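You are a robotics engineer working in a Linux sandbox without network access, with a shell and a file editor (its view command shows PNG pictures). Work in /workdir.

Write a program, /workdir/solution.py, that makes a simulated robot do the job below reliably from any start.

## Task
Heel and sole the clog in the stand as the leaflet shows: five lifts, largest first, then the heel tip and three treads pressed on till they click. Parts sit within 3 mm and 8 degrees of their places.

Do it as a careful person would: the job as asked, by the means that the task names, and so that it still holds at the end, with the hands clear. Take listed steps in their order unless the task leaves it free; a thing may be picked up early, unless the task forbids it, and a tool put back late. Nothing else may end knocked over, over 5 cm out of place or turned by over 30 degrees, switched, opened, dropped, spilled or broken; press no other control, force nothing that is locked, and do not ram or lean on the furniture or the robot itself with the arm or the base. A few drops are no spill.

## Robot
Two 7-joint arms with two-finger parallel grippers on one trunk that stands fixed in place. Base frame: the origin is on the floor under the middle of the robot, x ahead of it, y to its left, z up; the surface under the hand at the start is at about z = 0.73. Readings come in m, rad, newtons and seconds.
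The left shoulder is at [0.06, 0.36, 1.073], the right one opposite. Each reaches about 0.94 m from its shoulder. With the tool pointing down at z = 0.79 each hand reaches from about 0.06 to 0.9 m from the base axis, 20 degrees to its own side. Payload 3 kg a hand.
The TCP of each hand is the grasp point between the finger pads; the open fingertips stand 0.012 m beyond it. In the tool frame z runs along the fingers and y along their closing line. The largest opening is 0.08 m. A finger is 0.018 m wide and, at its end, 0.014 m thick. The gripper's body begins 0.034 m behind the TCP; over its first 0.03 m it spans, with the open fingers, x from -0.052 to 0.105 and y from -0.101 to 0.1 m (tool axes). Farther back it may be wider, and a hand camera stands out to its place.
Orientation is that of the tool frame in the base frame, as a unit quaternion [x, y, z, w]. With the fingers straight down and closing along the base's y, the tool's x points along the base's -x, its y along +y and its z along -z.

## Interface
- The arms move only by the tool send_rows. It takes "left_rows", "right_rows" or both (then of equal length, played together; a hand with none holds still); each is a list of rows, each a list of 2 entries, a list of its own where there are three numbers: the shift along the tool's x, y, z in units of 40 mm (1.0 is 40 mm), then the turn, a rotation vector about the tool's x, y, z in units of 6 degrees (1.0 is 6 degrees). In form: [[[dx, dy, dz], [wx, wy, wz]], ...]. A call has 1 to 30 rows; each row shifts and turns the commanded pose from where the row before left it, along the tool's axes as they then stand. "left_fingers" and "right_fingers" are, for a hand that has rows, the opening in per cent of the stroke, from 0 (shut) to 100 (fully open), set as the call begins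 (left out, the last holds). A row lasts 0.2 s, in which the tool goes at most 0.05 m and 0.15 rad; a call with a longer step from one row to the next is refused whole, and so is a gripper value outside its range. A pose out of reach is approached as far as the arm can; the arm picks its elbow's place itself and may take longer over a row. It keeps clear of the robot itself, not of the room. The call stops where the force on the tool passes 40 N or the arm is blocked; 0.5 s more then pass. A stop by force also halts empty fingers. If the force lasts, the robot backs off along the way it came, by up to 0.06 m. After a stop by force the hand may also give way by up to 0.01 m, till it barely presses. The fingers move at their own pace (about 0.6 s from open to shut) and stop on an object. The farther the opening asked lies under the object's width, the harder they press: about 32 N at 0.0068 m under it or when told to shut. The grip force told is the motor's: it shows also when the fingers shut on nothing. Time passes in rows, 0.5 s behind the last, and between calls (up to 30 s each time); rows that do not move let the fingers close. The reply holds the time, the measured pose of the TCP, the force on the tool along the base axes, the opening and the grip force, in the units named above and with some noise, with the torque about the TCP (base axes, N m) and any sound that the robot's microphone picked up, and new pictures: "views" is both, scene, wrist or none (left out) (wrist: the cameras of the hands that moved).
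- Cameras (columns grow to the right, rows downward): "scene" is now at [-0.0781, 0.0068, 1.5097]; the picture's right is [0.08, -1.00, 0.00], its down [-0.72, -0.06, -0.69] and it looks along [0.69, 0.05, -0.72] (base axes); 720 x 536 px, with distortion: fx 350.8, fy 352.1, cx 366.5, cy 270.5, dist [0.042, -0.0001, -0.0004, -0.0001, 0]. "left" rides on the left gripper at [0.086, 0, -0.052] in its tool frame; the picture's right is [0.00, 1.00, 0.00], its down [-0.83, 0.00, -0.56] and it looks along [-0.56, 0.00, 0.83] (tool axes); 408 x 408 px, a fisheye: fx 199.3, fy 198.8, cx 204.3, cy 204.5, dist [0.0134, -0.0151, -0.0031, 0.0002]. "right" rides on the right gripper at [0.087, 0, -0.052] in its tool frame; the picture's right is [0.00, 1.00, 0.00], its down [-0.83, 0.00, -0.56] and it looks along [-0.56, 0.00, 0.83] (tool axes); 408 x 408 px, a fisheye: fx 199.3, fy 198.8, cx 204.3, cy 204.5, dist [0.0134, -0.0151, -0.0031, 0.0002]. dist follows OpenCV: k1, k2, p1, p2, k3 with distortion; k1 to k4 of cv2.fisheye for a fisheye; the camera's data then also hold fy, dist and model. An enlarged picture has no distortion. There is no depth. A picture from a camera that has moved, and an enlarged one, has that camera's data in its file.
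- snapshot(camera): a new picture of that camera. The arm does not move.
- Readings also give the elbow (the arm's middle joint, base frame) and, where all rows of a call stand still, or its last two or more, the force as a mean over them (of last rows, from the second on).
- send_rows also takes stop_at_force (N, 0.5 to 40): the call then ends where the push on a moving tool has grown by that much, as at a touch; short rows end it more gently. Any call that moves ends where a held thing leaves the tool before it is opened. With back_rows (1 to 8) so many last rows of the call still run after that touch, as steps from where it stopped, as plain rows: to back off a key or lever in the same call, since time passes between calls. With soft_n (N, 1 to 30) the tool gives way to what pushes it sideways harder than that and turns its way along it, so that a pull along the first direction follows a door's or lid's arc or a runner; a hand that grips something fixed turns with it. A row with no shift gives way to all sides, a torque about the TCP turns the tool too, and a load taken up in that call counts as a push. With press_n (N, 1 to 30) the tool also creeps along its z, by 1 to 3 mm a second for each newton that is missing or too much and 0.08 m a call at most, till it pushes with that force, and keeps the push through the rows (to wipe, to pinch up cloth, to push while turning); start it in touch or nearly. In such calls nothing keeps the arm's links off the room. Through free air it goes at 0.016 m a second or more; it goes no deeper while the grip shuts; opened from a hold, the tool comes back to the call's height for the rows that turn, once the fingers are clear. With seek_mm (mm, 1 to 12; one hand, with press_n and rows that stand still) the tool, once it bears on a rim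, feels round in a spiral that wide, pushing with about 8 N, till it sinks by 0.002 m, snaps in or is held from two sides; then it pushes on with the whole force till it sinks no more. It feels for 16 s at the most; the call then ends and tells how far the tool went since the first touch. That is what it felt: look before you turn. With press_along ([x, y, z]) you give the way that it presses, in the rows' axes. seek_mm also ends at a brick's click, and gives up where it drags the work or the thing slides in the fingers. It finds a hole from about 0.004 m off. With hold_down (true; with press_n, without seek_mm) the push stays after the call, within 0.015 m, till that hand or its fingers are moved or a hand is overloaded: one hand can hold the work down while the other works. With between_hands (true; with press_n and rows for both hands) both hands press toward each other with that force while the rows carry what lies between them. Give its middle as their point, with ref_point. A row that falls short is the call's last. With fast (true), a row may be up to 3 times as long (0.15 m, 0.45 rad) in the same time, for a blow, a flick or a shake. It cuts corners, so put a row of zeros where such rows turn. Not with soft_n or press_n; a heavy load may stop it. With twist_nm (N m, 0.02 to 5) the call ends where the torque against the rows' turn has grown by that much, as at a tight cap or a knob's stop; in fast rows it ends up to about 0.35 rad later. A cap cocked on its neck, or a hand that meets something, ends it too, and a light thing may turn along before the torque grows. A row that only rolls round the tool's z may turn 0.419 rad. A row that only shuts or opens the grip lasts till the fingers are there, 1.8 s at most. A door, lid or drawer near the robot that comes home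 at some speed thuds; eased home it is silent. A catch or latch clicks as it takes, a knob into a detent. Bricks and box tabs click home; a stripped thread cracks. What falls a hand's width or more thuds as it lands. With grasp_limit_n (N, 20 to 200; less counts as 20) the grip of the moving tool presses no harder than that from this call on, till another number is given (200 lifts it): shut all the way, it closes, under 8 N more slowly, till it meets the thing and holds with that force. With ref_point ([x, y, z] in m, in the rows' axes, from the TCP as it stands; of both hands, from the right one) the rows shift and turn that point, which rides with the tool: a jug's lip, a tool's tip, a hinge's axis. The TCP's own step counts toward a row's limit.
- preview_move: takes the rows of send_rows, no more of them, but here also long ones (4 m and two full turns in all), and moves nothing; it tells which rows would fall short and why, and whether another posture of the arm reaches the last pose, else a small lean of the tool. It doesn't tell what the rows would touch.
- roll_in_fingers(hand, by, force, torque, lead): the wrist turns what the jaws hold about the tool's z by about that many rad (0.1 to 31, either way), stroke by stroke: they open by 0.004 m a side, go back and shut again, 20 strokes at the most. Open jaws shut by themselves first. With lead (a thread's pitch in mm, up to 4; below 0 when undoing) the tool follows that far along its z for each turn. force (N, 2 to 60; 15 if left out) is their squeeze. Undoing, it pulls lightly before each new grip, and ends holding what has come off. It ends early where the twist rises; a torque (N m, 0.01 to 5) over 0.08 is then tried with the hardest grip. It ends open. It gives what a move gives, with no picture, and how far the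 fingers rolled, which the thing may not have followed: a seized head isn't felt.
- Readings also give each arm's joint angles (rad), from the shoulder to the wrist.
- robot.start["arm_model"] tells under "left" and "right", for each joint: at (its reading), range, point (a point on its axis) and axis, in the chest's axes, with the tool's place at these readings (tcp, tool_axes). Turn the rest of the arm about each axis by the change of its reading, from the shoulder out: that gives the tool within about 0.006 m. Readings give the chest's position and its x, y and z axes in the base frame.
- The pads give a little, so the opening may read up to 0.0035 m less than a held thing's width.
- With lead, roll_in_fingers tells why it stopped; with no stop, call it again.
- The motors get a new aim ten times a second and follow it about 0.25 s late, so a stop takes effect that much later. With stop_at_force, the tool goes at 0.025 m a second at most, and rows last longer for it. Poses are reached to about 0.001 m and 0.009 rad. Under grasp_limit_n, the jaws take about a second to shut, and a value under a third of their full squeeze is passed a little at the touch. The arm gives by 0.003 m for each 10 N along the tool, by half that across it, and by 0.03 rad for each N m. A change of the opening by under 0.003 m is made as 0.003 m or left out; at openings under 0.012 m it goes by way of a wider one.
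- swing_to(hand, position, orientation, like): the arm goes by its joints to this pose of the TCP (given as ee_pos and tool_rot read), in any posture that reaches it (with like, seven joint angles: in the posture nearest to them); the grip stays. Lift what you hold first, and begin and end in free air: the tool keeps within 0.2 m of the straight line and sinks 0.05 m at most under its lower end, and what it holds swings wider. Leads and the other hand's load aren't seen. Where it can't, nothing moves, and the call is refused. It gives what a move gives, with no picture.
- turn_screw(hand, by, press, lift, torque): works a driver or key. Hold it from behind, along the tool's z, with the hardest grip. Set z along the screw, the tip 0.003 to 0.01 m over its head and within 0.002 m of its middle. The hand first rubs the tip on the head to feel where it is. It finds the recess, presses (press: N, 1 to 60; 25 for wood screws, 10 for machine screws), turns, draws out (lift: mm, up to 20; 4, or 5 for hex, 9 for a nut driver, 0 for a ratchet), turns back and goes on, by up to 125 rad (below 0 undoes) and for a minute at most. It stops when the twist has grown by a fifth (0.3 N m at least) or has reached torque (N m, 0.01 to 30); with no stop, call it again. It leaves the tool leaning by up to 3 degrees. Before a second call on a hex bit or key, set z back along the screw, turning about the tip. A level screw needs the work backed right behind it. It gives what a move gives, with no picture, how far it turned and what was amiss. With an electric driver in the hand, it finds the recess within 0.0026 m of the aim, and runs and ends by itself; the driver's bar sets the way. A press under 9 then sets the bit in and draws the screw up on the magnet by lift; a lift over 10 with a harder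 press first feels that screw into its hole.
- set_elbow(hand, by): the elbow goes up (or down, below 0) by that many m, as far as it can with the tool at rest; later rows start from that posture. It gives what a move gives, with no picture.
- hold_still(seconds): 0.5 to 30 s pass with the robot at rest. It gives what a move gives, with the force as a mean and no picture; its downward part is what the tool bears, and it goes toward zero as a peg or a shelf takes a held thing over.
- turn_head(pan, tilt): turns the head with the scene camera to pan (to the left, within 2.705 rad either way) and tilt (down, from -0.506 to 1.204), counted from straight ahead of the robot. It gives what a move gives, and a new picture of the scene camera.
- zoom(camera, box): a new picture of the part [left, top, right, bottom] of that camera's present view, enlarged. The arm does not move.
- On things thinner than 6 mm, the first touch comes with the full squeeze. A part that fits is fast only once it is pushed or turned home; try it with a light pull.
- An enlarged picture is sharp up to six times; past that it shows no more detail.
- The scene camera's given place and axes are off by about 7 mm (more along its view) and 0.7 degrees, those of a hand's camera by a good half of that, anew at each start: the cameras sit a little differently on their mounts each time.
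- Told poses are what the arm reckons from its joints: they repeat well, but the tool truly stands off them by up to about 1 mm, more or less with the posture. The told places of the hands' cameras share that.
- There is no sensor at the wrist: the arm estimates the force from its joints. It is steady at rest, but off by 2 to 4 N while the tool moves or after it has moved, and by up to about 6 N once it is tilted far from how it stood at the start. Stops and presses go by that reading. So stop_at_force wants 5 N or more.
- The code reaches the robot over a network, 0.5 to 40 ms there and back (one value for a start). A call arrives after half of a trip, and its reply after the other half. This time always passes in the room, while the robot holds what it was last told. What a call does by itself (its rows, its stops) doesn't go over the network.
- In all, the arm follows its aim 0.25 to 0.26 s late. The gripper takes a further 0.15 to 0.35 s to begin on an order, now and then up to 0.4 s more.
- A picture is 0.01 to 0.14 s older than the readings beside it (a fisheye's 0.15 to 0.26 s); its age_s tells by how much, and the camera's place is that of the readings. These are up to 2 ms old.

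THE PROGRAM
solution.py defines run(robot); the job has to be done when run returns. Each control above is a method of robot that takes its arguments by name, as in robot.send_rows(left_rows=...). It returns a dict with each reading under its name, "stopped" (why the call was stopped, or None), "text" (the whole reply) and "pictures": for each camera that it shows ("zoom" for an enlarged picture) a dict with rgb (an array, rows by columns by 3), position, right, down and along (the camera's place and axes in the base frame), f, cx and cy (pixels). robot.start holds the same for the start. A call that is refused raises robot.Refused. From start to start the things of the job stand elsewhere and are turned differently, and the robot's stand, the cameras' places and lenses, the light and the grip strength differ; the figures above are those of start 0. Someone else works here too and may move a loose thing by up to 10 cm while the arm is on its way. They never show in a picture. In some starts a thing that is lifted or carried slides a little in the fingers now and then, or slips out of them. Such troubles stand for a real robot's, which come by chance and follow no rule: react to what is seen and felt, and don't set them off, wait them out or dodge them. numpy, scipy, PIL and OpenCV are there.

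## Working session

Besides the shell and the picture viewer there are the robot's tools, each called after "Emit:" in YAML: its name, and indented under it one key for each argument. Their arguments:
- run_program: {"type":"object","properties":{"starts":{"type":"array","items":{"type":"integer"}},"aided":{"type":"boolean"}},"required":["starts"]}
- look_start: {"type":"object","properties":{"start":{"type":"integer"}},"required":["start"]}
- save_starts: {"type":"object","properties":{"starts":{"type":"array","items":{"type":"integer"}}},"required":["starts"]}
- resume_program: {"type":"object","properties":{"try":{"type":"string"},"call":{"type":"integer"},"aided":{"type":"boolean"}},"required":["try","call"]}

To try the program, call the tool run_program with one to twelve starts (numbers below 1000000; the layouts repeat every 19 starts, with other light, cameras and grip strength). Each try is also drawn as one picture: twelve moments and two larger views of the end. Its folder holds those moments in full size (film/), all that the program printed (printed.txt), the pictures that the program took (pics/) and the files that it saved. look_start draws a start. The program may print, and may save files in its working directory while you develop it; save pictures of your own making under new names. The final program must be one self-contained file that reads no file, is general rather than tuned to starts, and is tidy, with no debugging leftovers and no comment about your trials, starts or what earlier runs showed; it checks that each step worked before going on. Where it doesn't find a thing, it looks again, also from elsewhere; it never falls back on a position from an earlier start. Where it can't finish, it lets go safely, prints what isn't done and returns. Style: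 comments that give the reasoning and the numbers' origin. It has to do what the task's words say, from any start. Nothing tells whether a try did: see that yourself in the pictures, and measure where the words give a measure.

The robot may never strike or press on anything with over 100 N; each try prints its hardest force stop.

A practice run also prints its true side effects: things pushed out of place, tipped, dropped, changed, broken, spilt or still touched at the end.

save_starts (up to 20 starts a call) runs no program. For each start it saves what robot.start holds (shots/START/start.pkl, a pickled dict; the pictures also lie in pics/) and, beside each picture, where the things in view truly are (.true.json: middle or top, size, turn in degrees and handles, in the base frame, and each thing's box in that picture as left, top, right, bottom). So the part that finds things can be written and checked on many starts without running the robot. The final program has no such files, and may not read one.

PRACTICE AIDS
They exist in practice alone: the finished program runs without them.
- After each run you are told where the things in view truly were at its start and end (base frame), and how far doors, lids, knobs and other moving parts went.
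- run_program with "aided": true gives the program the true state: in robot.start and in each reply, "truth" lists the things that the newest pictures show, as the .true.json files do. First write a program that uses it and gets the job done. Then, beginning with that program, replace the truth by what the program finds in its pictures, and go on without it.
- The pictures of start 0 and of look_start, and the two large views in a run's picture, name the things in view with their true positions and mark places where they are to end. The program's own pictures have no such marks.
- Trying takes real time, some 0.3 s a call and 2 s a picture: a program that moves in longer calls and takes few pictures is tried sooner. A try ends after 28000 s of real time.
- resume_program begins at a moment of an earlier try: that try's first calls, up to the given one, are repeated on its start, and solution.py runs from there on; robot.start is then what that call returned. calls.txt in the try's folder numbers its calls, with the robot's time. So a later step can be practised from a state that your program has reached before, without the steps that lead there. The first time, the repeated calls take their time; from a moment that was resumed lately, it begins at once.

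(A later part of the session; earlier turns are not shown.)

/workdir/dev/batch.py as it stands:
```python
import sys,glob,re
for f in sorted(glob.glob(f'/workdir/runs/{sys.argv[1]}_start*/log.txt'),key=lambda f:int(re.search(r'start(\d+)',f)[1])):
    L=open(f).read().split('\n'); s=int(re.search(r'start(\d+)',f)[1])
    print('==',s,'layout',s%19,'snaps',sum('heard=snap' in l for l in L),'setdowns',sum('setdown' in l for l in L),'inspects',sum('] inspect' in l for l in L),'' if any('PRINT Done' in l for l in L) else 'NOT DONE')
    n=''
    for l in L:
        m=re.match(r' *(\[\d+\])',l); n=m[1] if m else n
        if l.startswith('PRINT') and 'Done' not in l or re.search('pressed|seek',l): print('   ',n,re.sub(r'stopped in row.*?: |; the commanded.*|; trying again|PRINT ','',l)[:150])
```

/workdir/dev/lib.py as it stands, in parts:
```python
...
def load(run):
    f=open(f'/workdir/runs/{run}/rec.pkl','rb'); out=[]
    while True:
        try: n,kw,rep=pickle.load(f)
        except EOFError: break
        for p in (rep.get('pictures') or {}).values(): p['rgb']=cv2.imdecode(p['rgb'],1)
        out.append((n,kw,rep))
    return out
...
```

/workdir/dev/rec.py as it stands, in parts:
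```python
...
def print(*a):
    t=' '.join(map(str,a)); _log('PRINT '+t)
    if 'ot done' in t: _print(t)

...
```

View /workdir/pics/m.png

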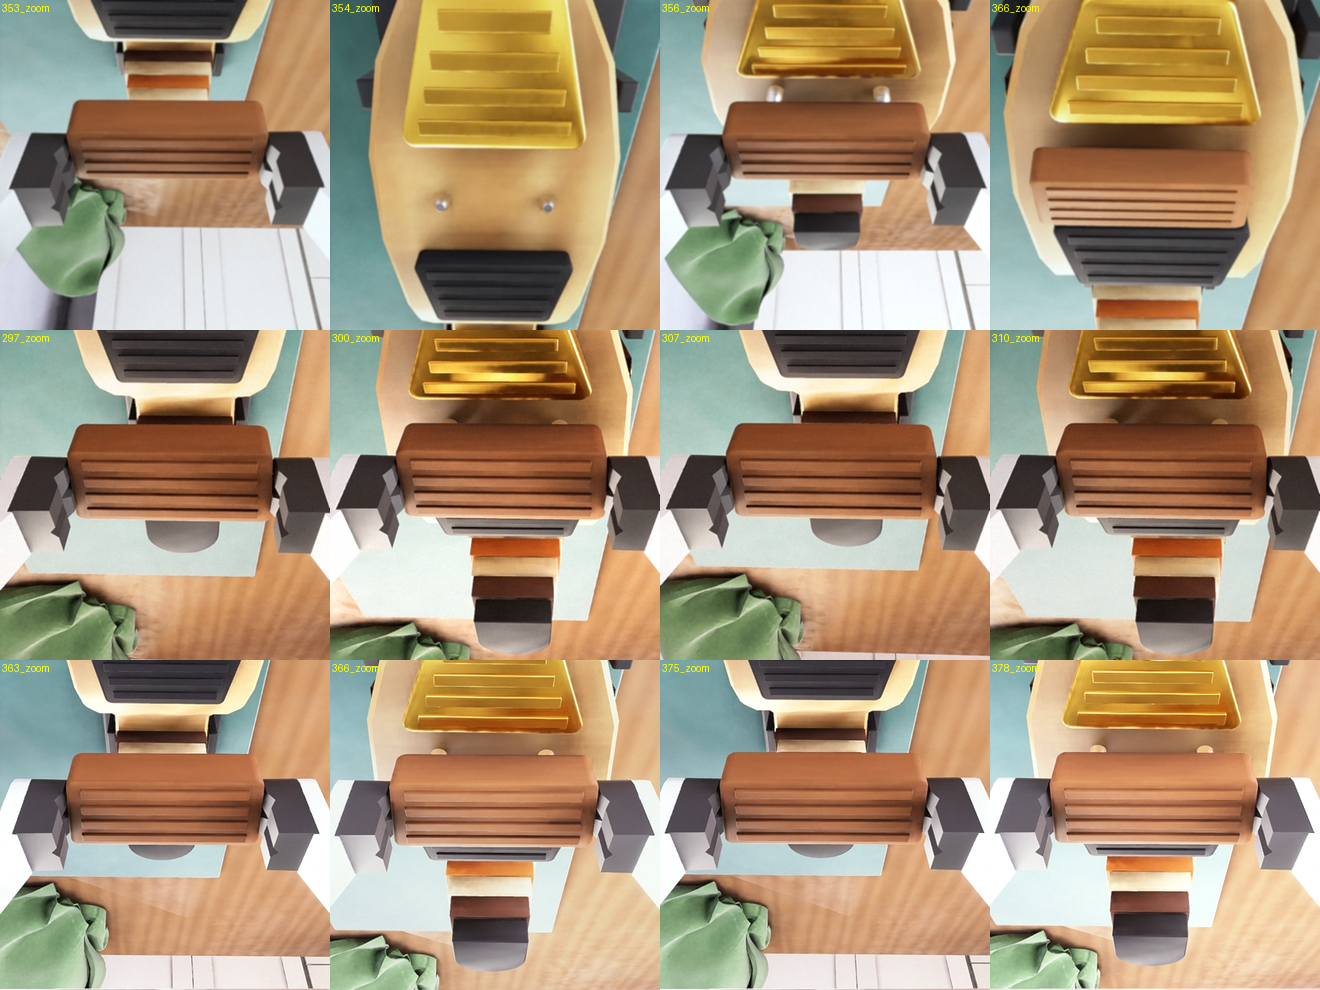

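Emit:
run_program:
  starts: [400,401,402,403,404,405,406,407,408,409,410,411]
  aided: true

```text
start 400: the program ran to its end; ended at 1080 s after 457 calls; force stops 0; side effects: none; picture: runs/050_start400/film.png
truly, at the start (base frame, m): largest heel lift middle [0.768, -0.061, 0.741], turned -97.0 degrees; large heel lift middle [0.844, 0.18, 0.741], turned -163.0 degrees; medium heel lift middle [0.661, 0.057, 0.741], turned -174.0 degrees; small heel lift middle [0.846, -0.083, 0.741], turned -94.0 degrees; smallest heel lift middle [0.631, 0.2, 0.741], turned 40.0 degrees; black heel tip middle [0.792, -0.167, 0.741], turned 70.0 degrees; ball tread middle [0.537, -0.363, 0.735], turned -131.0 degrees; front tread middle [0.651, -0.488, 0.74], turned -130.0 degrees; toe plate middle [0.678, -0.361, 0.741], turned -174.0 degrees; unfinished wooden clog middle [0.675, -0.12, 0.792], turned -90.0 degrees; iron shoe stand middle [0.675, -0.12, 0.774], turned -90.0 degrees; teal work mat middle [0.73, -0.12, 0.733], turned -90.0 degrees
truly, at the end (base frame, m): largest heel lift middle [0.676, -0.03, 0.781], turned -90.0 degrees; large heel lift middle [0.676, -0.032, 0.791], turned -90.0 degrees; medium heel lift middle [0.676, -0.032, 0.801], turned -90.0 degrees; small heel lift middle [0.676, -0.034, 0.811], turned -90.0 degrees; smallest heel lift middle [0.676, -0.035, 0.821], turned -90.0 degrees; black heel tip middle [0.676, -0.035, 0.832], turned -90.0 degrees; ball tread middle [0.676, -0.149, 0.831], turned -90.0 degrees; front tread middle [0.676, -0.183, 0.831], turned -91.0 degrees; toe plate middle [0.676, -0.217, 0.831], turned -90.0 degrees

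start 401: the program ran to its end; ended at 689 s after 316 calls; force stops 0; side effects: none; picture: runs/050_start401/film.png
truly, at the start (base frame, m): largest heel lift middle [0.71, 0.073, 0.741], turned -82.0 degrees; large heel lift middle [0.572, 0.252, 0.739], turned 3.0 degrees; medium heel lift middle [0.62, 0.071, 0.741], turned -85.0 degrees; small heel lift middle [0.736, -0.07, 0.741], turned 7.0 degrees; smallest heel lift middle [0.539, 0.116, 0.739], turned 131.0 degrees; black heel tip middle [0.779, -0.183, 0.741], turned -114.0 degrees; ball tread middle [0.645, -0.499, 0.739], turned 135.0 degrees; front tread middle [0.472, -0.415, 0.735], turned -165.0 degrees; toe plate middle [0.561, -0.43, 0.741], turned -142.0 degrees; unfinished wooden clog middle [0.625, -0.12, 0.792], turned -90.0 degrees; iron shoe stand middle [0.625, -0.12, 0.774], turned -90.0 degrees; finished wooden clog middle [0.752, -0.345, 0.778], turned -90.0 degrees; teal work mat middle [0.68, -0.12, 0.733], turned -90.0 degrees
truly, at the end (base frame, m): largest heel lift middle [0.626, -0.029, 0.781], turned -90.0 degrees; large heel lift middle [0.626, -0.03, 0.791], turned -90.0 degrees; medium heel lift middle [0.626, -0.031, 0.801], turned -90.0 degrees; small heel lift middle [0.626, -0.031, 0.811], turned -90.0 degrees; smallest heel lift middle [0.627, -0.032, 0.821], turned -90.0 degrees; black heel tip middle [0.626, -0.034, 0.832], turned -90.0 degrees; ball tread middle [0.626, -0.147, 0.831], turned -90.0 degrees; front tread middle [0.626, -0.181, 0.832], turned -90.0 degrees; toe plate middle [0.626, -0.215, 0.831], turned -90.0 degrees

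start 402: the program ran to its end; ended at 655 s after 302 calls; force stops 0; side effects: none; picture: runs/050_start402/film.png
truly, at the start (base frame, m): largest heel lift middle [0.774, 0.149, 0.741], turned -96.0 degrees; large heel lift middle [0.843, 0.348, 0.741], turned -54.0 degrees; medium heel lift middle [0.62, 0.319, 0.741], turned -55.0 degrees; small heel lift middle [0.784, -0.008, 0.741], turned 43.0 degrees; smallest heel lift middle [0.714, 0.295, 0.741], turned 176.0 degrees; black heel tip middle [0.84, 0.123, 0.741], turned 91.0 degrees; ball tread middle [0.468, -0.097, 0.735], turned -127.0 degrees; front tread middle [0.551, -0.354, 0.735], turned -2.0 degrees; toe plate middle [0.689, -0.269, 0.741], turned -39.0 degrees; unfinished wooden clog middle [0.675, 0.03, 0.792], turned -90.0 degrees; finished wooden clog middle [0.802, -0.195, 0.778], turned -90.0 degrees; iron shoe stand middle [0.675, 0.03, 0.774], turned -90.0 degrees; teal work mat middle [0.73, 0.03, 0.733], turned -90.0 degrees
truly, at the end (base frame, m): largest heel lift middle [0.677, 0.12, 0.781], turned -90.0 degrees; large heel lift middle [0.677, 0.119, 0.791], turned -90.0 degrees; medium heel lift middle [0.676, 0.118, 0.801], turned -89.0 degrees; small heel lift middle [0.676, 0.117, 0.811], turned -90.0 degrees; smallest heel lift middle [0.677, 0.116, 0.821], turned -90.0 degrees; black heel tip middle [0.676, 0.115, 0.832], turned -92.0 degrees; ball tread middle [0.676, 0.002, 0.831], turned -90.0 degrees; front tread middle [0.676, -0.032, 0.831], turned -90.0 degrees; toe plate middle [0.676, -0.066, 0.831], turned -90.0 degrees

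start 403: the program ran to its end; ended at 99 s after 72 calls; force stops 0; side effects: none; picture: runs/050_start403/film.png
truly, at the start (base frame, m): largest heel lift middle [0.66, 0.173, 0.741], turned -82.0 degrees; large heel lift middle [0.498, 0.291, 0.741], turned 122.0 degrees; medium heel lift middle [0.511, 0.2, 0.741], turned 67.0 degrees; small heel lift middle [0.734, 0.138, 0.741], turned 169.0 degrees; smallest heel lift middle [0.76, 0.269, 0.741], turned -3.0 degrees; black heel tip middle [0.716, -0.065, 0.741], turned -12.0 degrees; ball tread middle [0.541, -0.298, 0.741], turned 95.0 degrees; front tread middle [0.549, -0.458, 0.735], turned 62.0 degrees; toe plate middle [0.51, -0.204, 0.741], turned 117.0 degrees; unfinished wooden clog middle [0.575, -0.02, 0.792], turned -90.0 degrees; finished wooden clog middle [0.702, -0.245, 0.778], turned -90.0 degrees; iron shoe stand middle [0.575, -0.02, 0.774], turned -90.0 degrees; green shorts middle [0.746, 0.512, 0.763], its own corners (two of the hem, then the upper outer ends) [[0.7, 0.523, 0.731], [0.709, 0.394, 0.731], [0.814, 0.394, 0.736], [0.839, 0.543, 0.732]], the middle of its top edge [0.766, 0.437, 0.731], 18% lying open; teal work mat middle [0.63, -0.02, 0.733], turned -90.0 degrees
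truly, at the end (base frame, m): largest heel lift middle [0.66, 0.173, 0.741], turned -82.0 degrees; large heel lift middle [0.498, 0.291, 0.741], turned 122.0 degrees; medium heel lift middle [0.511, 0.2, 0.741], turned 67.0 degrees; small heel lift middle [0.734, 0.138, 0.741], turned 169.0 degrees; smallest heel lift middle [0.76, 0.269, 0.741], turned -3.0 degrees; black heel tip middle [0.716, -0.065, 0.741], turned -12.0 degrees; ball tread middle [0.541, -0.298, 0.741], turned 95.0 degrees; front tread middle [0.549, -0.458, 0.735], turned 62.0 degrees; toe plate middle [0.51, -0.204, 0.741], turned 117.0 degrees; green shorts middle [0.746, 0.512, 0.763], its own corners (two of the hem, then the upper outer ends) [[0.7, 0.523, 0.731], [0.709, 0.394, 0.731], [0.814, 0.394, 0.736], [0.839, 0.543, 0.732]], the middle of its top edge [0.766, 0.437, 0.731], 18% lying open
Not done: largest lift, large lift, medium lift, small lift, smallest lift, heel tip, toe plate, ball tread, front tread

start 404: the program ran to its end; ended at 656 s after 308 calls; force stops 0; side effects: none; picture: runs/050_start404/film.png
truly, at the start (base frame, m): largest heel lift middle [0.778, 0.133, 0.741], turned 124.0 degrees; large heel lift middle [0.634, 0.277, 0.741], turned -125.0 degrees; medium heel lift middle [0.62, 0.121, 0.741], turned -85.0 degrees; small heel lift middle [0.736, 0.018, 0.741], turned 119.0 degrees; smallest heel lift middle [0.791, 0.268, 0.741], turned -102.0 degrees; black heel tip middle [0.754, -0.073, 0.741], turned -23.0 degrees; ball tread middle [0.539, -0.517, 0.735], turned 92.0 degrees; front tread middle [0.664, -0.27, 0.741], turned 171.0 degrees; toe plate middle [0.584, -0.321, 0.741], turned 26.0 degrees; unfinished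 wooden clog middle [0.625, -0.07, 0.792], turned -90.0 degrees; finished wooden clog middle [0.752, -0.295, 0.778], turned -90.0 degrees; iron shoe stand middle [0.625, -0.07, 0.774], turned -90.0 degrees; teal work mat middle [0.68, -0.07, 0.733], turned -90.0 degrees
truly, at the end (base frame, m): largest heel lift middle [0.627, 0.021, 0.781], turned -90.0 degrees; large heel lift middle [0.626, 0.02, 0.791], turned -90.0 degrees; medium heel lift middle [0.626, 0.019, 0.801], turned -89.0 degrees; small heel lift middle [0.627, 0.018, 0.811], turned -90.0 degrees; smallest heel lift middle [0.627, 0.017, 0.821], turned -90.0 degrees; black heel tip middle [0.626, 0.016, 0.832], turned -90.0 degrees; ball tread middle [0.626, -0.097, 0.831], turned -90.0 degrees; front tread middle [0.626, -0.131, 0.831], turned -90.0 degrees; toe plate middle [0.626, -0.165, 0.831], turned -90.0 degrees

start 405: the program ran to its end; ended at 763 s after 343 calls; force stops 0; side effects: none; picture: runs/050_start405/film.png
truly, at the start (base frame, m): largest heel lift middle [0.765, 0.08, 0.741], turned 98.0 degrees; large heel lift middle [0.641, 0.263, 0.741], turned -74.0 degrees; medium heel lift middle [0.59, 0.065, 0.739], turned -177.0 degrees; small heel lift middle [0.842, 0.115, 0.741], turned -84.0 degrees; smallest heel lift middle [0.74, 0.241, 0.741], turned 89.0 degrees; black heel tip middle [0.843, 0.039, 0.741], turned 164.0 degrees; ball tread middle [0.586, -0.402, 0.739], turned 15.0 degrees; front tread middle [0.628, -0.297, 0.741], turned -9.0 degrees; toe plate middle [0.665, -0.504, 0.735], turned -71.0 degrees; unfinished wooden clog middle [0.675, -0.07, 0.792], turned -90.0 degrees; iron shoe stand middle [0.675, -0.07,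 0.774], turned -90.0 degrees; teal work mat middle [0.73, -0.07, 0.733], turned -90.0 degrees; finished wooden clog middle [0.802, -0.295, 0.778], turned -90.0 degrees; clog leaflet middle [0.984, -0.002, 0.863], turned -90.0 degrees
truly, at the end (base frame, m): largest heel lift middle [0.675, 0.02, 0.781], turned -90.0 degrees; large heel lift middle [0.675, 0.019, 0.791], turned -90.0 degrees; medium heel lift middle [0.675, 0.018, 0.801], turned -90.0 degrees; small heel lift middle [0.675, 0.017, 0.811], turned -90.0 degrees; smallest heel lift middle [0.675, 0.016, 0.821], turned -90.0 degrees; black heel tip middle [0.675, 0.015, 0.832], turned -89.0 degrees; ball tread middle [0.676, -0.098, 0.831], turned -90.0 degrees; front tread middle [0.676, -0.132, 0.831], turned -90.0 degrees; toe plate middle [0.676, -0.166, 0.831], turned -90.0 degrees

start 406: the program ran to its end; ended at 656 s after 309 calls; force stops 0; side effects: none; picture: runs/050_start406/film.png
truly, at the start (base frame, m): largest heel lift middle [0.81, 0.073, 0.741], turned -82.0 degrees; large heel lift middle [0.73, 0.201, 0.741], turned -64.0 degrees; medium heel lift middle [0.692, 0.088, 0.741], turned -151.0 degrees; small heel lift middle [0.827, -0.022, 0.741], turned 138.0 degrees; smallest heel lift middle [0.837, 0.152, 0.741], turned -152.0 degrees; black heel tip middle [0.887, -0.113, 0.741], turned -110.0 degrees; ball tread middle [0.701, -0.328, 0.741], turned -32.0 degrees; front tread middle [0.755, -0.497, 0.739], turned -15.0 degrees; toe plate middle [0.602, -0.406, 0.735], turned -142.0 degrees; unfinished wooden clog middle [0.725, -0.12, 0.792], turned -90.0 degrees; iron shoe stand middle [0.725, -0.12, 0.774], turned -90.0 degrees
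truly, at the end (base frame, m): largest heel lift middle [0.727, -0.028, 0.781], turned -90.0 degrees; large heel lift middle [0.726, -0.03, 0.791], turned -90.0 degrees; medium heel lift middle [0.727, -0.031, 0.801], turned -90.0 degrees; small heel lift middle [0.727, -0.032, 0.811], turned -90.0 degrees; smallest heel lift middle [0.726, -0.033, 0.821], turned -90.0 degrees; black heel tip middle [0.726, -0.034, 0.832], turned -90.0 degrees; ball tread middle [0.727, -0.147, 0.831], turned -90.0 degrees; front tread middle [0.727, -0.181, 0.831], turned -90.0 degrees; toe plate middle [0.727, -0.215, 0.831], turned -90.0 degrees

start 407: the program ran to its end; ended at 752 s after 347 calls; force stops 0; side effects: none; picture: runs/050_start407/film.png
truly, at the start (base frame, m): largest heel lift middle [0.715, 0.258, 0.741], turned -61.0 degrees; large heel lift middle [0.559, 0.417, 0.741], turned -146.0 degrees; medium heel lift middle [0.586, 0.333, 0.741], turned 12.0 degrees; small heel lift middle [0.678, 0.035, 0.741], turned 30.0 degrees; smallest heel lift middle [0.741, 0.39, 0.741], turned -158.0 degrees; black heel tip middle [0.738, 0.155, 0.741], turned -46.0 degrees; ball tread middle [0.453, -0.034, 0.735], turned 168.0 degrees; front tread middle [0.394, -0.166, 0.735], turned -143.0 degrees; toe plate middle [0.562, -0.284, 0.74], turned -21.0 degrees; finished wooden clog middle [0.702, -0.145, 0.778], turned -90.0 degrees; unfinished wooden clog middle [0.575, 0.08, 0.792], turned -90.0 degrees; iron shoe stand middle [0.575, 0.08, 0.774], turned -90.0 degrees; teal work mat middle [0.63, 0.08, 0.733], turned -90.0 degrees
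truly, at the end (base frame, m): largest heel lift middle [0.577, 0.17, 0.781], turned -90.0 degrees; large heel lift middle [0.577, 0.169, 0.791], turned -90.0 degrees; medium heel lift middle [0.576, 0.167, 0.801], turned -91.0 degrees; small heel lift middle [0.576, 0.166, 0.811], turned -90.0 degrees; smallest heel lift middle [0.576, 0.165, 0.821], turned -90.0 degrees; black heel tip middle [0.576, 0.164, 0.832], turned -90.0 degrees; ball tread middle [0.576, 0.051, 0.831], turned -90.0 degrees; front tread middle [0.576, 0.017, 0.831], turned -90.0 degrees; toe plate middle [0.576, -0.017, 0.831], turned -90.0 degrees

start 408: the program ran to its end; ended at 659 s after 304 calls; force stops 0; side effects: none; picture: runs/050_start408/film.png
truly, at the start (base frame, m): largest heel lift middle [0.66, 0.223, 0.741], turned -82.0 degrees; large heel lift middle [0.578, 0.35, 0.741], turned 49.0 degrees; medium heel lift middle [0.487, 0.23, 0.739], turned 130.0 degrees; small heel lift middle [0.724, 0.147, 0.741], turned 1.0 degrees; smallest heel lift middle [0.698, 0.345, 0.741], turned 127.0 degrees; black heel tip middle [0.666, 0.056, 0.741], turned -59.0 degrees; ball tread middle [0.569, -0.158, 0.741], turned -145.0 degrees; front tread middle [0.496, -0.34, 0.739], turned 115.0 degrees; toe plate middle [0.437, -0.259, 0.735], turned 51.0 degrees; unfinished wooden clog middle [0.575, 0.03, 0.792], turned -90.0 degrees; finished wooden clog middle [0.702, -0.195, 0.778], turned -90.0 degrees; iron shoe stand middle [0.575, 0.03, 0.774], turned -90.0 degrees; teal work mat middle [0.63, 0.03, 0.733], turned -90.0 degrees
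truly, at the end (base frame, m): largest heel lift middle [0.576, 0.12, 0.781], turned -90.0 degrees; large heel lift middle [0.576, 0.119, 0.791], turned -90.0 degrees; medium heel lift middle [0.577, 0.118, 0.801], turned -90.0 degrees; small heel lift middle [0.576, 0.117, 0.811], turned -90.0 degrees; smallest heel lift middle [0.576, 0.116, 0.821], turned -90.0 degrees; black heel tip middle [0.576, 0.115, 0.832], turned -90.0 degrees; ball tread middle [0.576, 0.001, 0.831], turned -90.0 degrees; front tread middle [0.576, -0.033, 0.831], turned -90.0 degrees; toe plate middle [0.576, -0.067, 0.831], turned -90.0 degrees; green shorts middle [0.746, 0.562, 0.763], its own corners (two of the hem, then the upper outer ends) [[0.701, 0.573, 0.731], [0.709, 0.444, 0.731], [0.814, 0.444, 0.736], [0.839, 0.593, 0.732]], the middle of its top edge [0.766, 0.487, 0.731], 18% lying open

start 409: the program ran to its end; ended at 809 s after 368 calls; force stops 0; side effects: none; picture: runs/050_start409/film.png
truly, at the start (base frame, m): largest heel lift middle [0.652, 0.237, 0.741], turned 166.0 degrees; large heel lift middle [0.587, 0.376, 0.741], turned -164.0 degrees; medium heel lift middle [0.506, 0.212, 0.741], turned -98.0 degrees; small heel lift middle [0.735, 0.252, 0.741], turned -155.0 degrees; smallest heel lift middle [0.702, 0.331, 0.741], turned 93.0 degrees; black heel tip middle [0.694, 0.02, 0.741], turned -74.0 degrees; ball tread middle [0.585, -0.284, 0.741], turned 22.0 degrees; front tread middle [0.61, -0.158, 0.741], turned 49.0 degrees; toe plate middle [0.497, -0.33, 0.74], turned 29.0 degrees; finished wooden clog middle [0.702, -0.195, 0.778], turned -90.0 degrees; unfinished wooden clog middle [0.575, 0.03, 0.792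], turned -90.0 degrees; iron shoe stand middle [0.575, 0.03, 0.774], turned -90.0 degrees; teal work mat middle [0.63, 0.03, 0.733], turned -90.0 degrees
truly, at the end (base frame, m): largest heel lift middle [0.575, 0.12, 0.781], turned -90.0 degrees; large heel lift middle [0.575, 0.119, 0.791], turned -90.0 degrees; medium heel lift middle [0.575, 0.118, 0.801], turned -90.0 degrees; small heel lift middle [0.575, 0.117, 0.811], turned -90.0 degrees; smallest heel lift middle [0.575, 0.116, 0.821], turned -90.0 degrees; black heel tip middle [0.576, 0.115, 0.832], turned -89.0 degrees; ball tread middle [0.576, 0.001, 0.831], turned -90.0 degrees; front tread middle [0.576, -0.033, 0.831], turned -90.0 degrees; toe plate middle [0.577, -0.067, 0.831], turned -90.0 degrees; green shorts middle [0.746, 0.562, 0.763], its own corners (two of the hem, then the upper outer ends) [[0.701, 0.573, 0.731], [0.709, 0.444, 0.731], [0.814, 0.444, 0.736], [0.839, 0.593, 0.732]], the middle of its top edge [0.766, 0.487, 0.731], 18% lying open

start 410: the program ran to its end; ended at 679 s after 311 calls; force stops 0; side effects: none; picture: runs/050_start410/film.png
truly, at the start (base frame, m): largest heel lift middle [0.791, 0.028, 0.741], turned 176.0 degrees; large heel lift middle [0.589, 0.21, 0.739], turned 77.0 degrees; medium heel lift middle [0.858, 0.271, 0.741], turned -172.0 degrees; small heel lift middle [0.796, -0.065, 0.741], turned 60.0 degrees; smallest heel lift middle [0.68, 0.168, 0.741], turned 11.0 degrees; black heel tip middle [0.838, 0.19, 0.741], turned -131.0 degrees; ball tread middle [0.739, -0.4, 0.738], turned -102.0 degrees; front tread middle [0.585, -0.32, 0.739], turned 109.0 degrees; toe plate middle [0.45, -0.156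, 0.735], turned 103.0 degrees; unfinished wooden clog middle [0.675, -0.02, 0.792], turned -90.0 degrees; iron shoe stand middle [0.675, -0.02, 0.774], turned -90.0 degrees; teal work mat middle [0.73, -0.02, 0.733], turned -90.0 degrees; finished wooden clog middle [0.802, -0.245, 0.778], turned -90.0 degrees
truly, at the end (base frame, m): largest heel lift middle [0.676, 0.07, 0.781], turned -90.0 degrees; large heel lift middle [0.676, 0.069, 0.791], turned -90.0 degrees; medium heel lift middle [0.676, 0.068, 0.801], turned -90.0 degrees; small heel lift middle [0.675, 0.067, 0.811], turned -90.0 degrees; smallest heel lift middle [0.676, 0.066, 0.821], turned -90.0 degrees; black heel tip middle [0.676, 0.065, 0.832], turned -90.0 degrees; ball tread middle [0.676, -0.048, 0.831], turned -90.0 degrees; front tread middle [0.676, -0.082, 0.831], turned -90.0 degrees; toe plate middle [0.676, -0.116, 0.831], turned -90.0 degrees

start 411: the program ran to its end; ended at 683 s after 318 calls; force stops 0; side effects: none; picture: runs/050_start411/film.png
truly, at the start (base frame, m): largest heel lift middle [0.791, 0.176, 0.741], turned -75.0 degrees; large heel lift middle [0.587, 0.289, 0.741], turned -114.0 degrees; medium heel lift middle [0.601, 0.199, 0.741], turned -65.0 degrees; small heel lift middle [0.712, 0.159, 0.741], turned 161.0 degrees; smallest heel lift middle [0.728, 0.253, 0.741], turned -179.0 degrees; black heel tip middle [0.742, -0.083, 0.741], turned 137.0 degrees; ball tread middle [0.544, -0.36, 0.74], turned -41.0 degrees; front tread middle [0.498, -0.164, 0.735], turned -132.0 degrees; toe plate middle [0.583, -0.274, 0.741], turned 67.0 degrees; unfinished wooden clog middle [0.625, -0.02, 0.792], turned -90.0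 degrees; finished wooden clog middle [0.752, -0.245, 0.778], turned -90.0 degrees; iron shoe stand middle [0.625, -0.02, 0.774], turned -90.0 degrees; teal work mat middle [0.68, -0.02, 0.733], turned -90.0 degrees
truly, at the end (base frame, m): largest heel lift middle [0.626, 0.071, 0.781], turned -90.0 degrees; large heel lift middle [0.626, 0.07, 0.791], turned -90.0 degrees; medium heel lift middle [0.626, 0.068, 0.801], turned -90.0 degrees; small heel lift middle [0.626, 0.067, 0.811], turned -90.0 degrees; smallest heel lift middle [0.626, 0.066, 0.821], turned -91.0 degrees; black heel tip middle [0.626, 0.066, 0.832], turned -90.0 degrees; ball tread middle [0.626, -0.048, 0.831], turned -90.0 degrees; front tread middle [0.626, -0.082, 0.831], turned -90.0 degrees; toe plate middle [0.626, -0.116, 0.831], turned -90.0 degrees
```

```bash
cd /workdir; python3 dev/batch.py 050
```

```text
== 400 layout 1 snaps 4 setdowns 4 inspects 17 
    [42] largest lift: the held thing left the tool
    [108] large lift: the held thing left the tool
    [138] large lift: the held thing left the tool
    [366] toe plate: the held thing left the tool
== 401 layout 2 snaps 4 setdowns 1 inspects 11 
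    [142] [142] pressed small lift (([-0.  , -0.69,  0.19,  0.09, -0.14, -0.06]), False)
    [176] heel tip: there was no room for the hand round it
== 402 layout 3 snaps 4 setdowns 1 inspects 11 
    [61] large lift: it has moved
== 403 layout 4 snaps 0 setdowns 0 inspects 0 NOT DONE
    [0] largest lift: the right arm falls short of its goal
    [9] largest lift: the right arm falls short of its goal
    [13] largest lift: the right arm falls short of its goal
    [17] largest lift: the right arm falls short of its goal
    [21] largest lift: the right arm falls short of its goal
    [25] largest lift: the right arm falls short of its goal
    [29] largest lift: the right arm falls short of its goal
    [33] largest lift: the right arm falls short of its goal
    [37] largest lift: the right arm falls short of its goal
    [41] largest lift: the right arm falls short of its goal
    [45] largest lift: the right arm falls short of its goal
    [49] largest lift: the right arm falls short of its goal
    [53] largest lift: the right arm falls short of its goal
    [57] largest lift: the right arm falls short of its goal
    [61] largest lift: the right arm falls short of its goal
    [65] largest lift: the right arm falls short of its goal
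    [65] largest lift: it could not be put on
    [65] Not done: largest lift, large lift, medium lift, small lift, smallest lift, heel tip, toe plate, ball tread, front tread
== 404 layout 5 snaps 4 setdowns 2 inspects 11 
== 405 layout 6 snaps 4 setdowns 2 inspects 12 
    [122] small lift: it is not in the fingers
    [177] smallest lift: the held thing left the tool
== 406 layout 7 snaps 4 setdowns 2 inspects 11 
== 407 layout 8 snaps 4 setdowns 3 inspects 13 
    [77] large lift: it sits on top of its posts
    [238] toe plate: it has moved
== 408 layout 9 snaps 4 setdowns 0 inspects 10 
    [176] heel tip: the held thing left the tool
== 409 layout 10 snaps 4 setdowns 4 inspects 14 
    [211] toe plate: it has moved
== 410 layout 11 snaps 4 setdowns 2 inspects 11 
== 411 layout 12 snaps 4 setdowns 2 inspects 11 
```

```bash
cd /workdir; python3 - <<'EOF'
import pickle,numpy as np
f=open('runs/050_start403/rec.pkl','rb')
np.set_printoptions(precision=2,suppress=True,linewidth=200)
for i in range(13):
    n,kw,r=pickle.load(f)
    side='right'
    print(i,n,[ (k,len(v) if isinstance(v,list) else v) for k,v in kw.items()],'R',np.array(r['right_ee_pos']),np.array(r['right_tool_rot']),np.array(r['right_joint angles']),'L',np.array(r['left_ee_pos']),r.get('stopped'))
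    if i in(2,3,4,5): print('    ',[l for l in r['text'].split('\n') if not l.startswith(('left_','right_','time','chest'))])
    if i==0: print(r['arm_model']['right']['range'], r['left_joint angles'])
EOF
```

```text
0 start [] R [ 0.54 -0.19  1.08] [0. 1. 0. 0.] [ 0.24 -0.13  0.1   2.2   0.02  1.07  0.34] L [0.61 0.33 1.06] None
[[-2.86234, 2.86234], [-1.72788, 1.72788], [-2.86234, 2.86234], [0.10472, 3.03687], [-2.86234, 2.86234], [-0.57596, 3.12414], [-3.64774, 2.07694]] [0.077, 0.03, -0.017, 2.061, 0.0, 1.051, 0.058]
1 send_rows [('left_rows', 14)] R [ 0.54 -0.19  1.08] [0. 1. 0. 0.] [ 0.24 -0.13  0.1   2.2   0.02  1.07  0.34] L [0.38 0.48 1.  ] None
2 send_rows [('right_rows', 16)] R [ 0.38 -0.48  1.  ] [0. 1. 0. 0.] [-0.09 -0.57 -0.29  2.8  -0.2   0.9  -0.2 ] L [0.38 0.48 1.  ] None
     ["right joints allow a turn about the tool's z of: [3.316, -4.189]", 'head pan, tilt: [-0.024, 0.84]']
3 turn_head [('pan', 0.0), ('tilt', 0.8)] R [ 0.38 -0.48  1.  ] [0. 1. 0. 0.] [-0.09 -0.57 -0.29  2.8  -0.2   0.9  -0.2 ] L [0.38 0.48 1.  ] None
     ['head pan, tilt: [0.002, 0.799]']
4 send_rows [('right_rows', 30)] R [ 0.27 -0.35  1.01] [-0.4   0.92  0.    0.  ] [ 0.88 -1.59 -0.83  3.03 -0.83  1.66 -0.03] L [0.38 0.48 1.  ] None
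     ["right hand out of reach, approached as far as the arm can: row 9 (row 9: the arm would meet the robot's body; short by 0.017 m and 0.087 rad)", "right joints allow a turn about the tool's z of: [0.0, -0.524]", 'head pan, tilt: [0.002, 0.799]']
5 send_rows [('right_rows', 21)] R [ 0.63 -0.43  1.02] [ 0.97 -0.24  0.    0.  ] [ 1.8  -1.3  -1.38  1.92 -1.26  1.65 -2.03] L [0.38 0.48 1.  ] None
     ["right joints allow a turn about the tool's z of: [4.538, -1.571]", 'head pan, tilt: [0.002, 0.799]']
6 send_rows [('right_rows', 30)] R [-0.04  0.12  1.04] [ 0.79  0.61  0.   -0.  ] [ 2.73 -0.23 -0.92  2.32 -0.22  0.97 -2.51] L [0.38 0.48 1.  ] None
7 send_rows [('right_rows', 4)] R [-0.04  0.12  1.04] [ 0.79  0.61  0.   -0.  ] [ 2.73 -0.23 -0.92  2.32 -0.23  0.97 -2.51] L [0.38 0.48 1.  ] None
8 send_rows [('right_rows', 12)] R [-0.04  0.12  1.04] [ 0.79  0.61  0.   -0.  ] [ 2.73 -0.23 -0.92  2.32 -0.23  0.97 -2.51] L [0.38 0.48 1.  ] None
9 send_rows [('right_rows', 6), ('right_fingers', 100.0)] R [-0.04  0.12  1.04] [ 0.79  0.61  0.   -0.  ] [ 2.73 -0.23 -0.92  2.32 -0.23  0.97 -2.51] L [0.38 0.48 1.  ] None
10 send_rows [('right_rows', 14)] R [-0.04  0.12  1.04] [ 0.79  0.61  0.   -0.  ] [ 2.73 -0.23 -0.92  2.32 -0.23  0.97 -2.51] L [0.38 0.48 1.  ] None
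11 send_rows [('right_rows', 12)] R [-0.04  0.12  1.04] [ 0.79  0.61  0.   -0.  ] [ 2.73 -0.23 -0.92  2.32 -0.23  0.97 -2.51] L [0.38 0.48 1.  ] None
12 send_rows [('right_rows', 12)] R [-0.04  0.12  1.04] [ 0.79  0.61  0.   -0.  ] [ 2.73 -0.23 -0.92  2.32 -0.23  0.97 -2.51] L [0.38 0.48 1.  ] None
```

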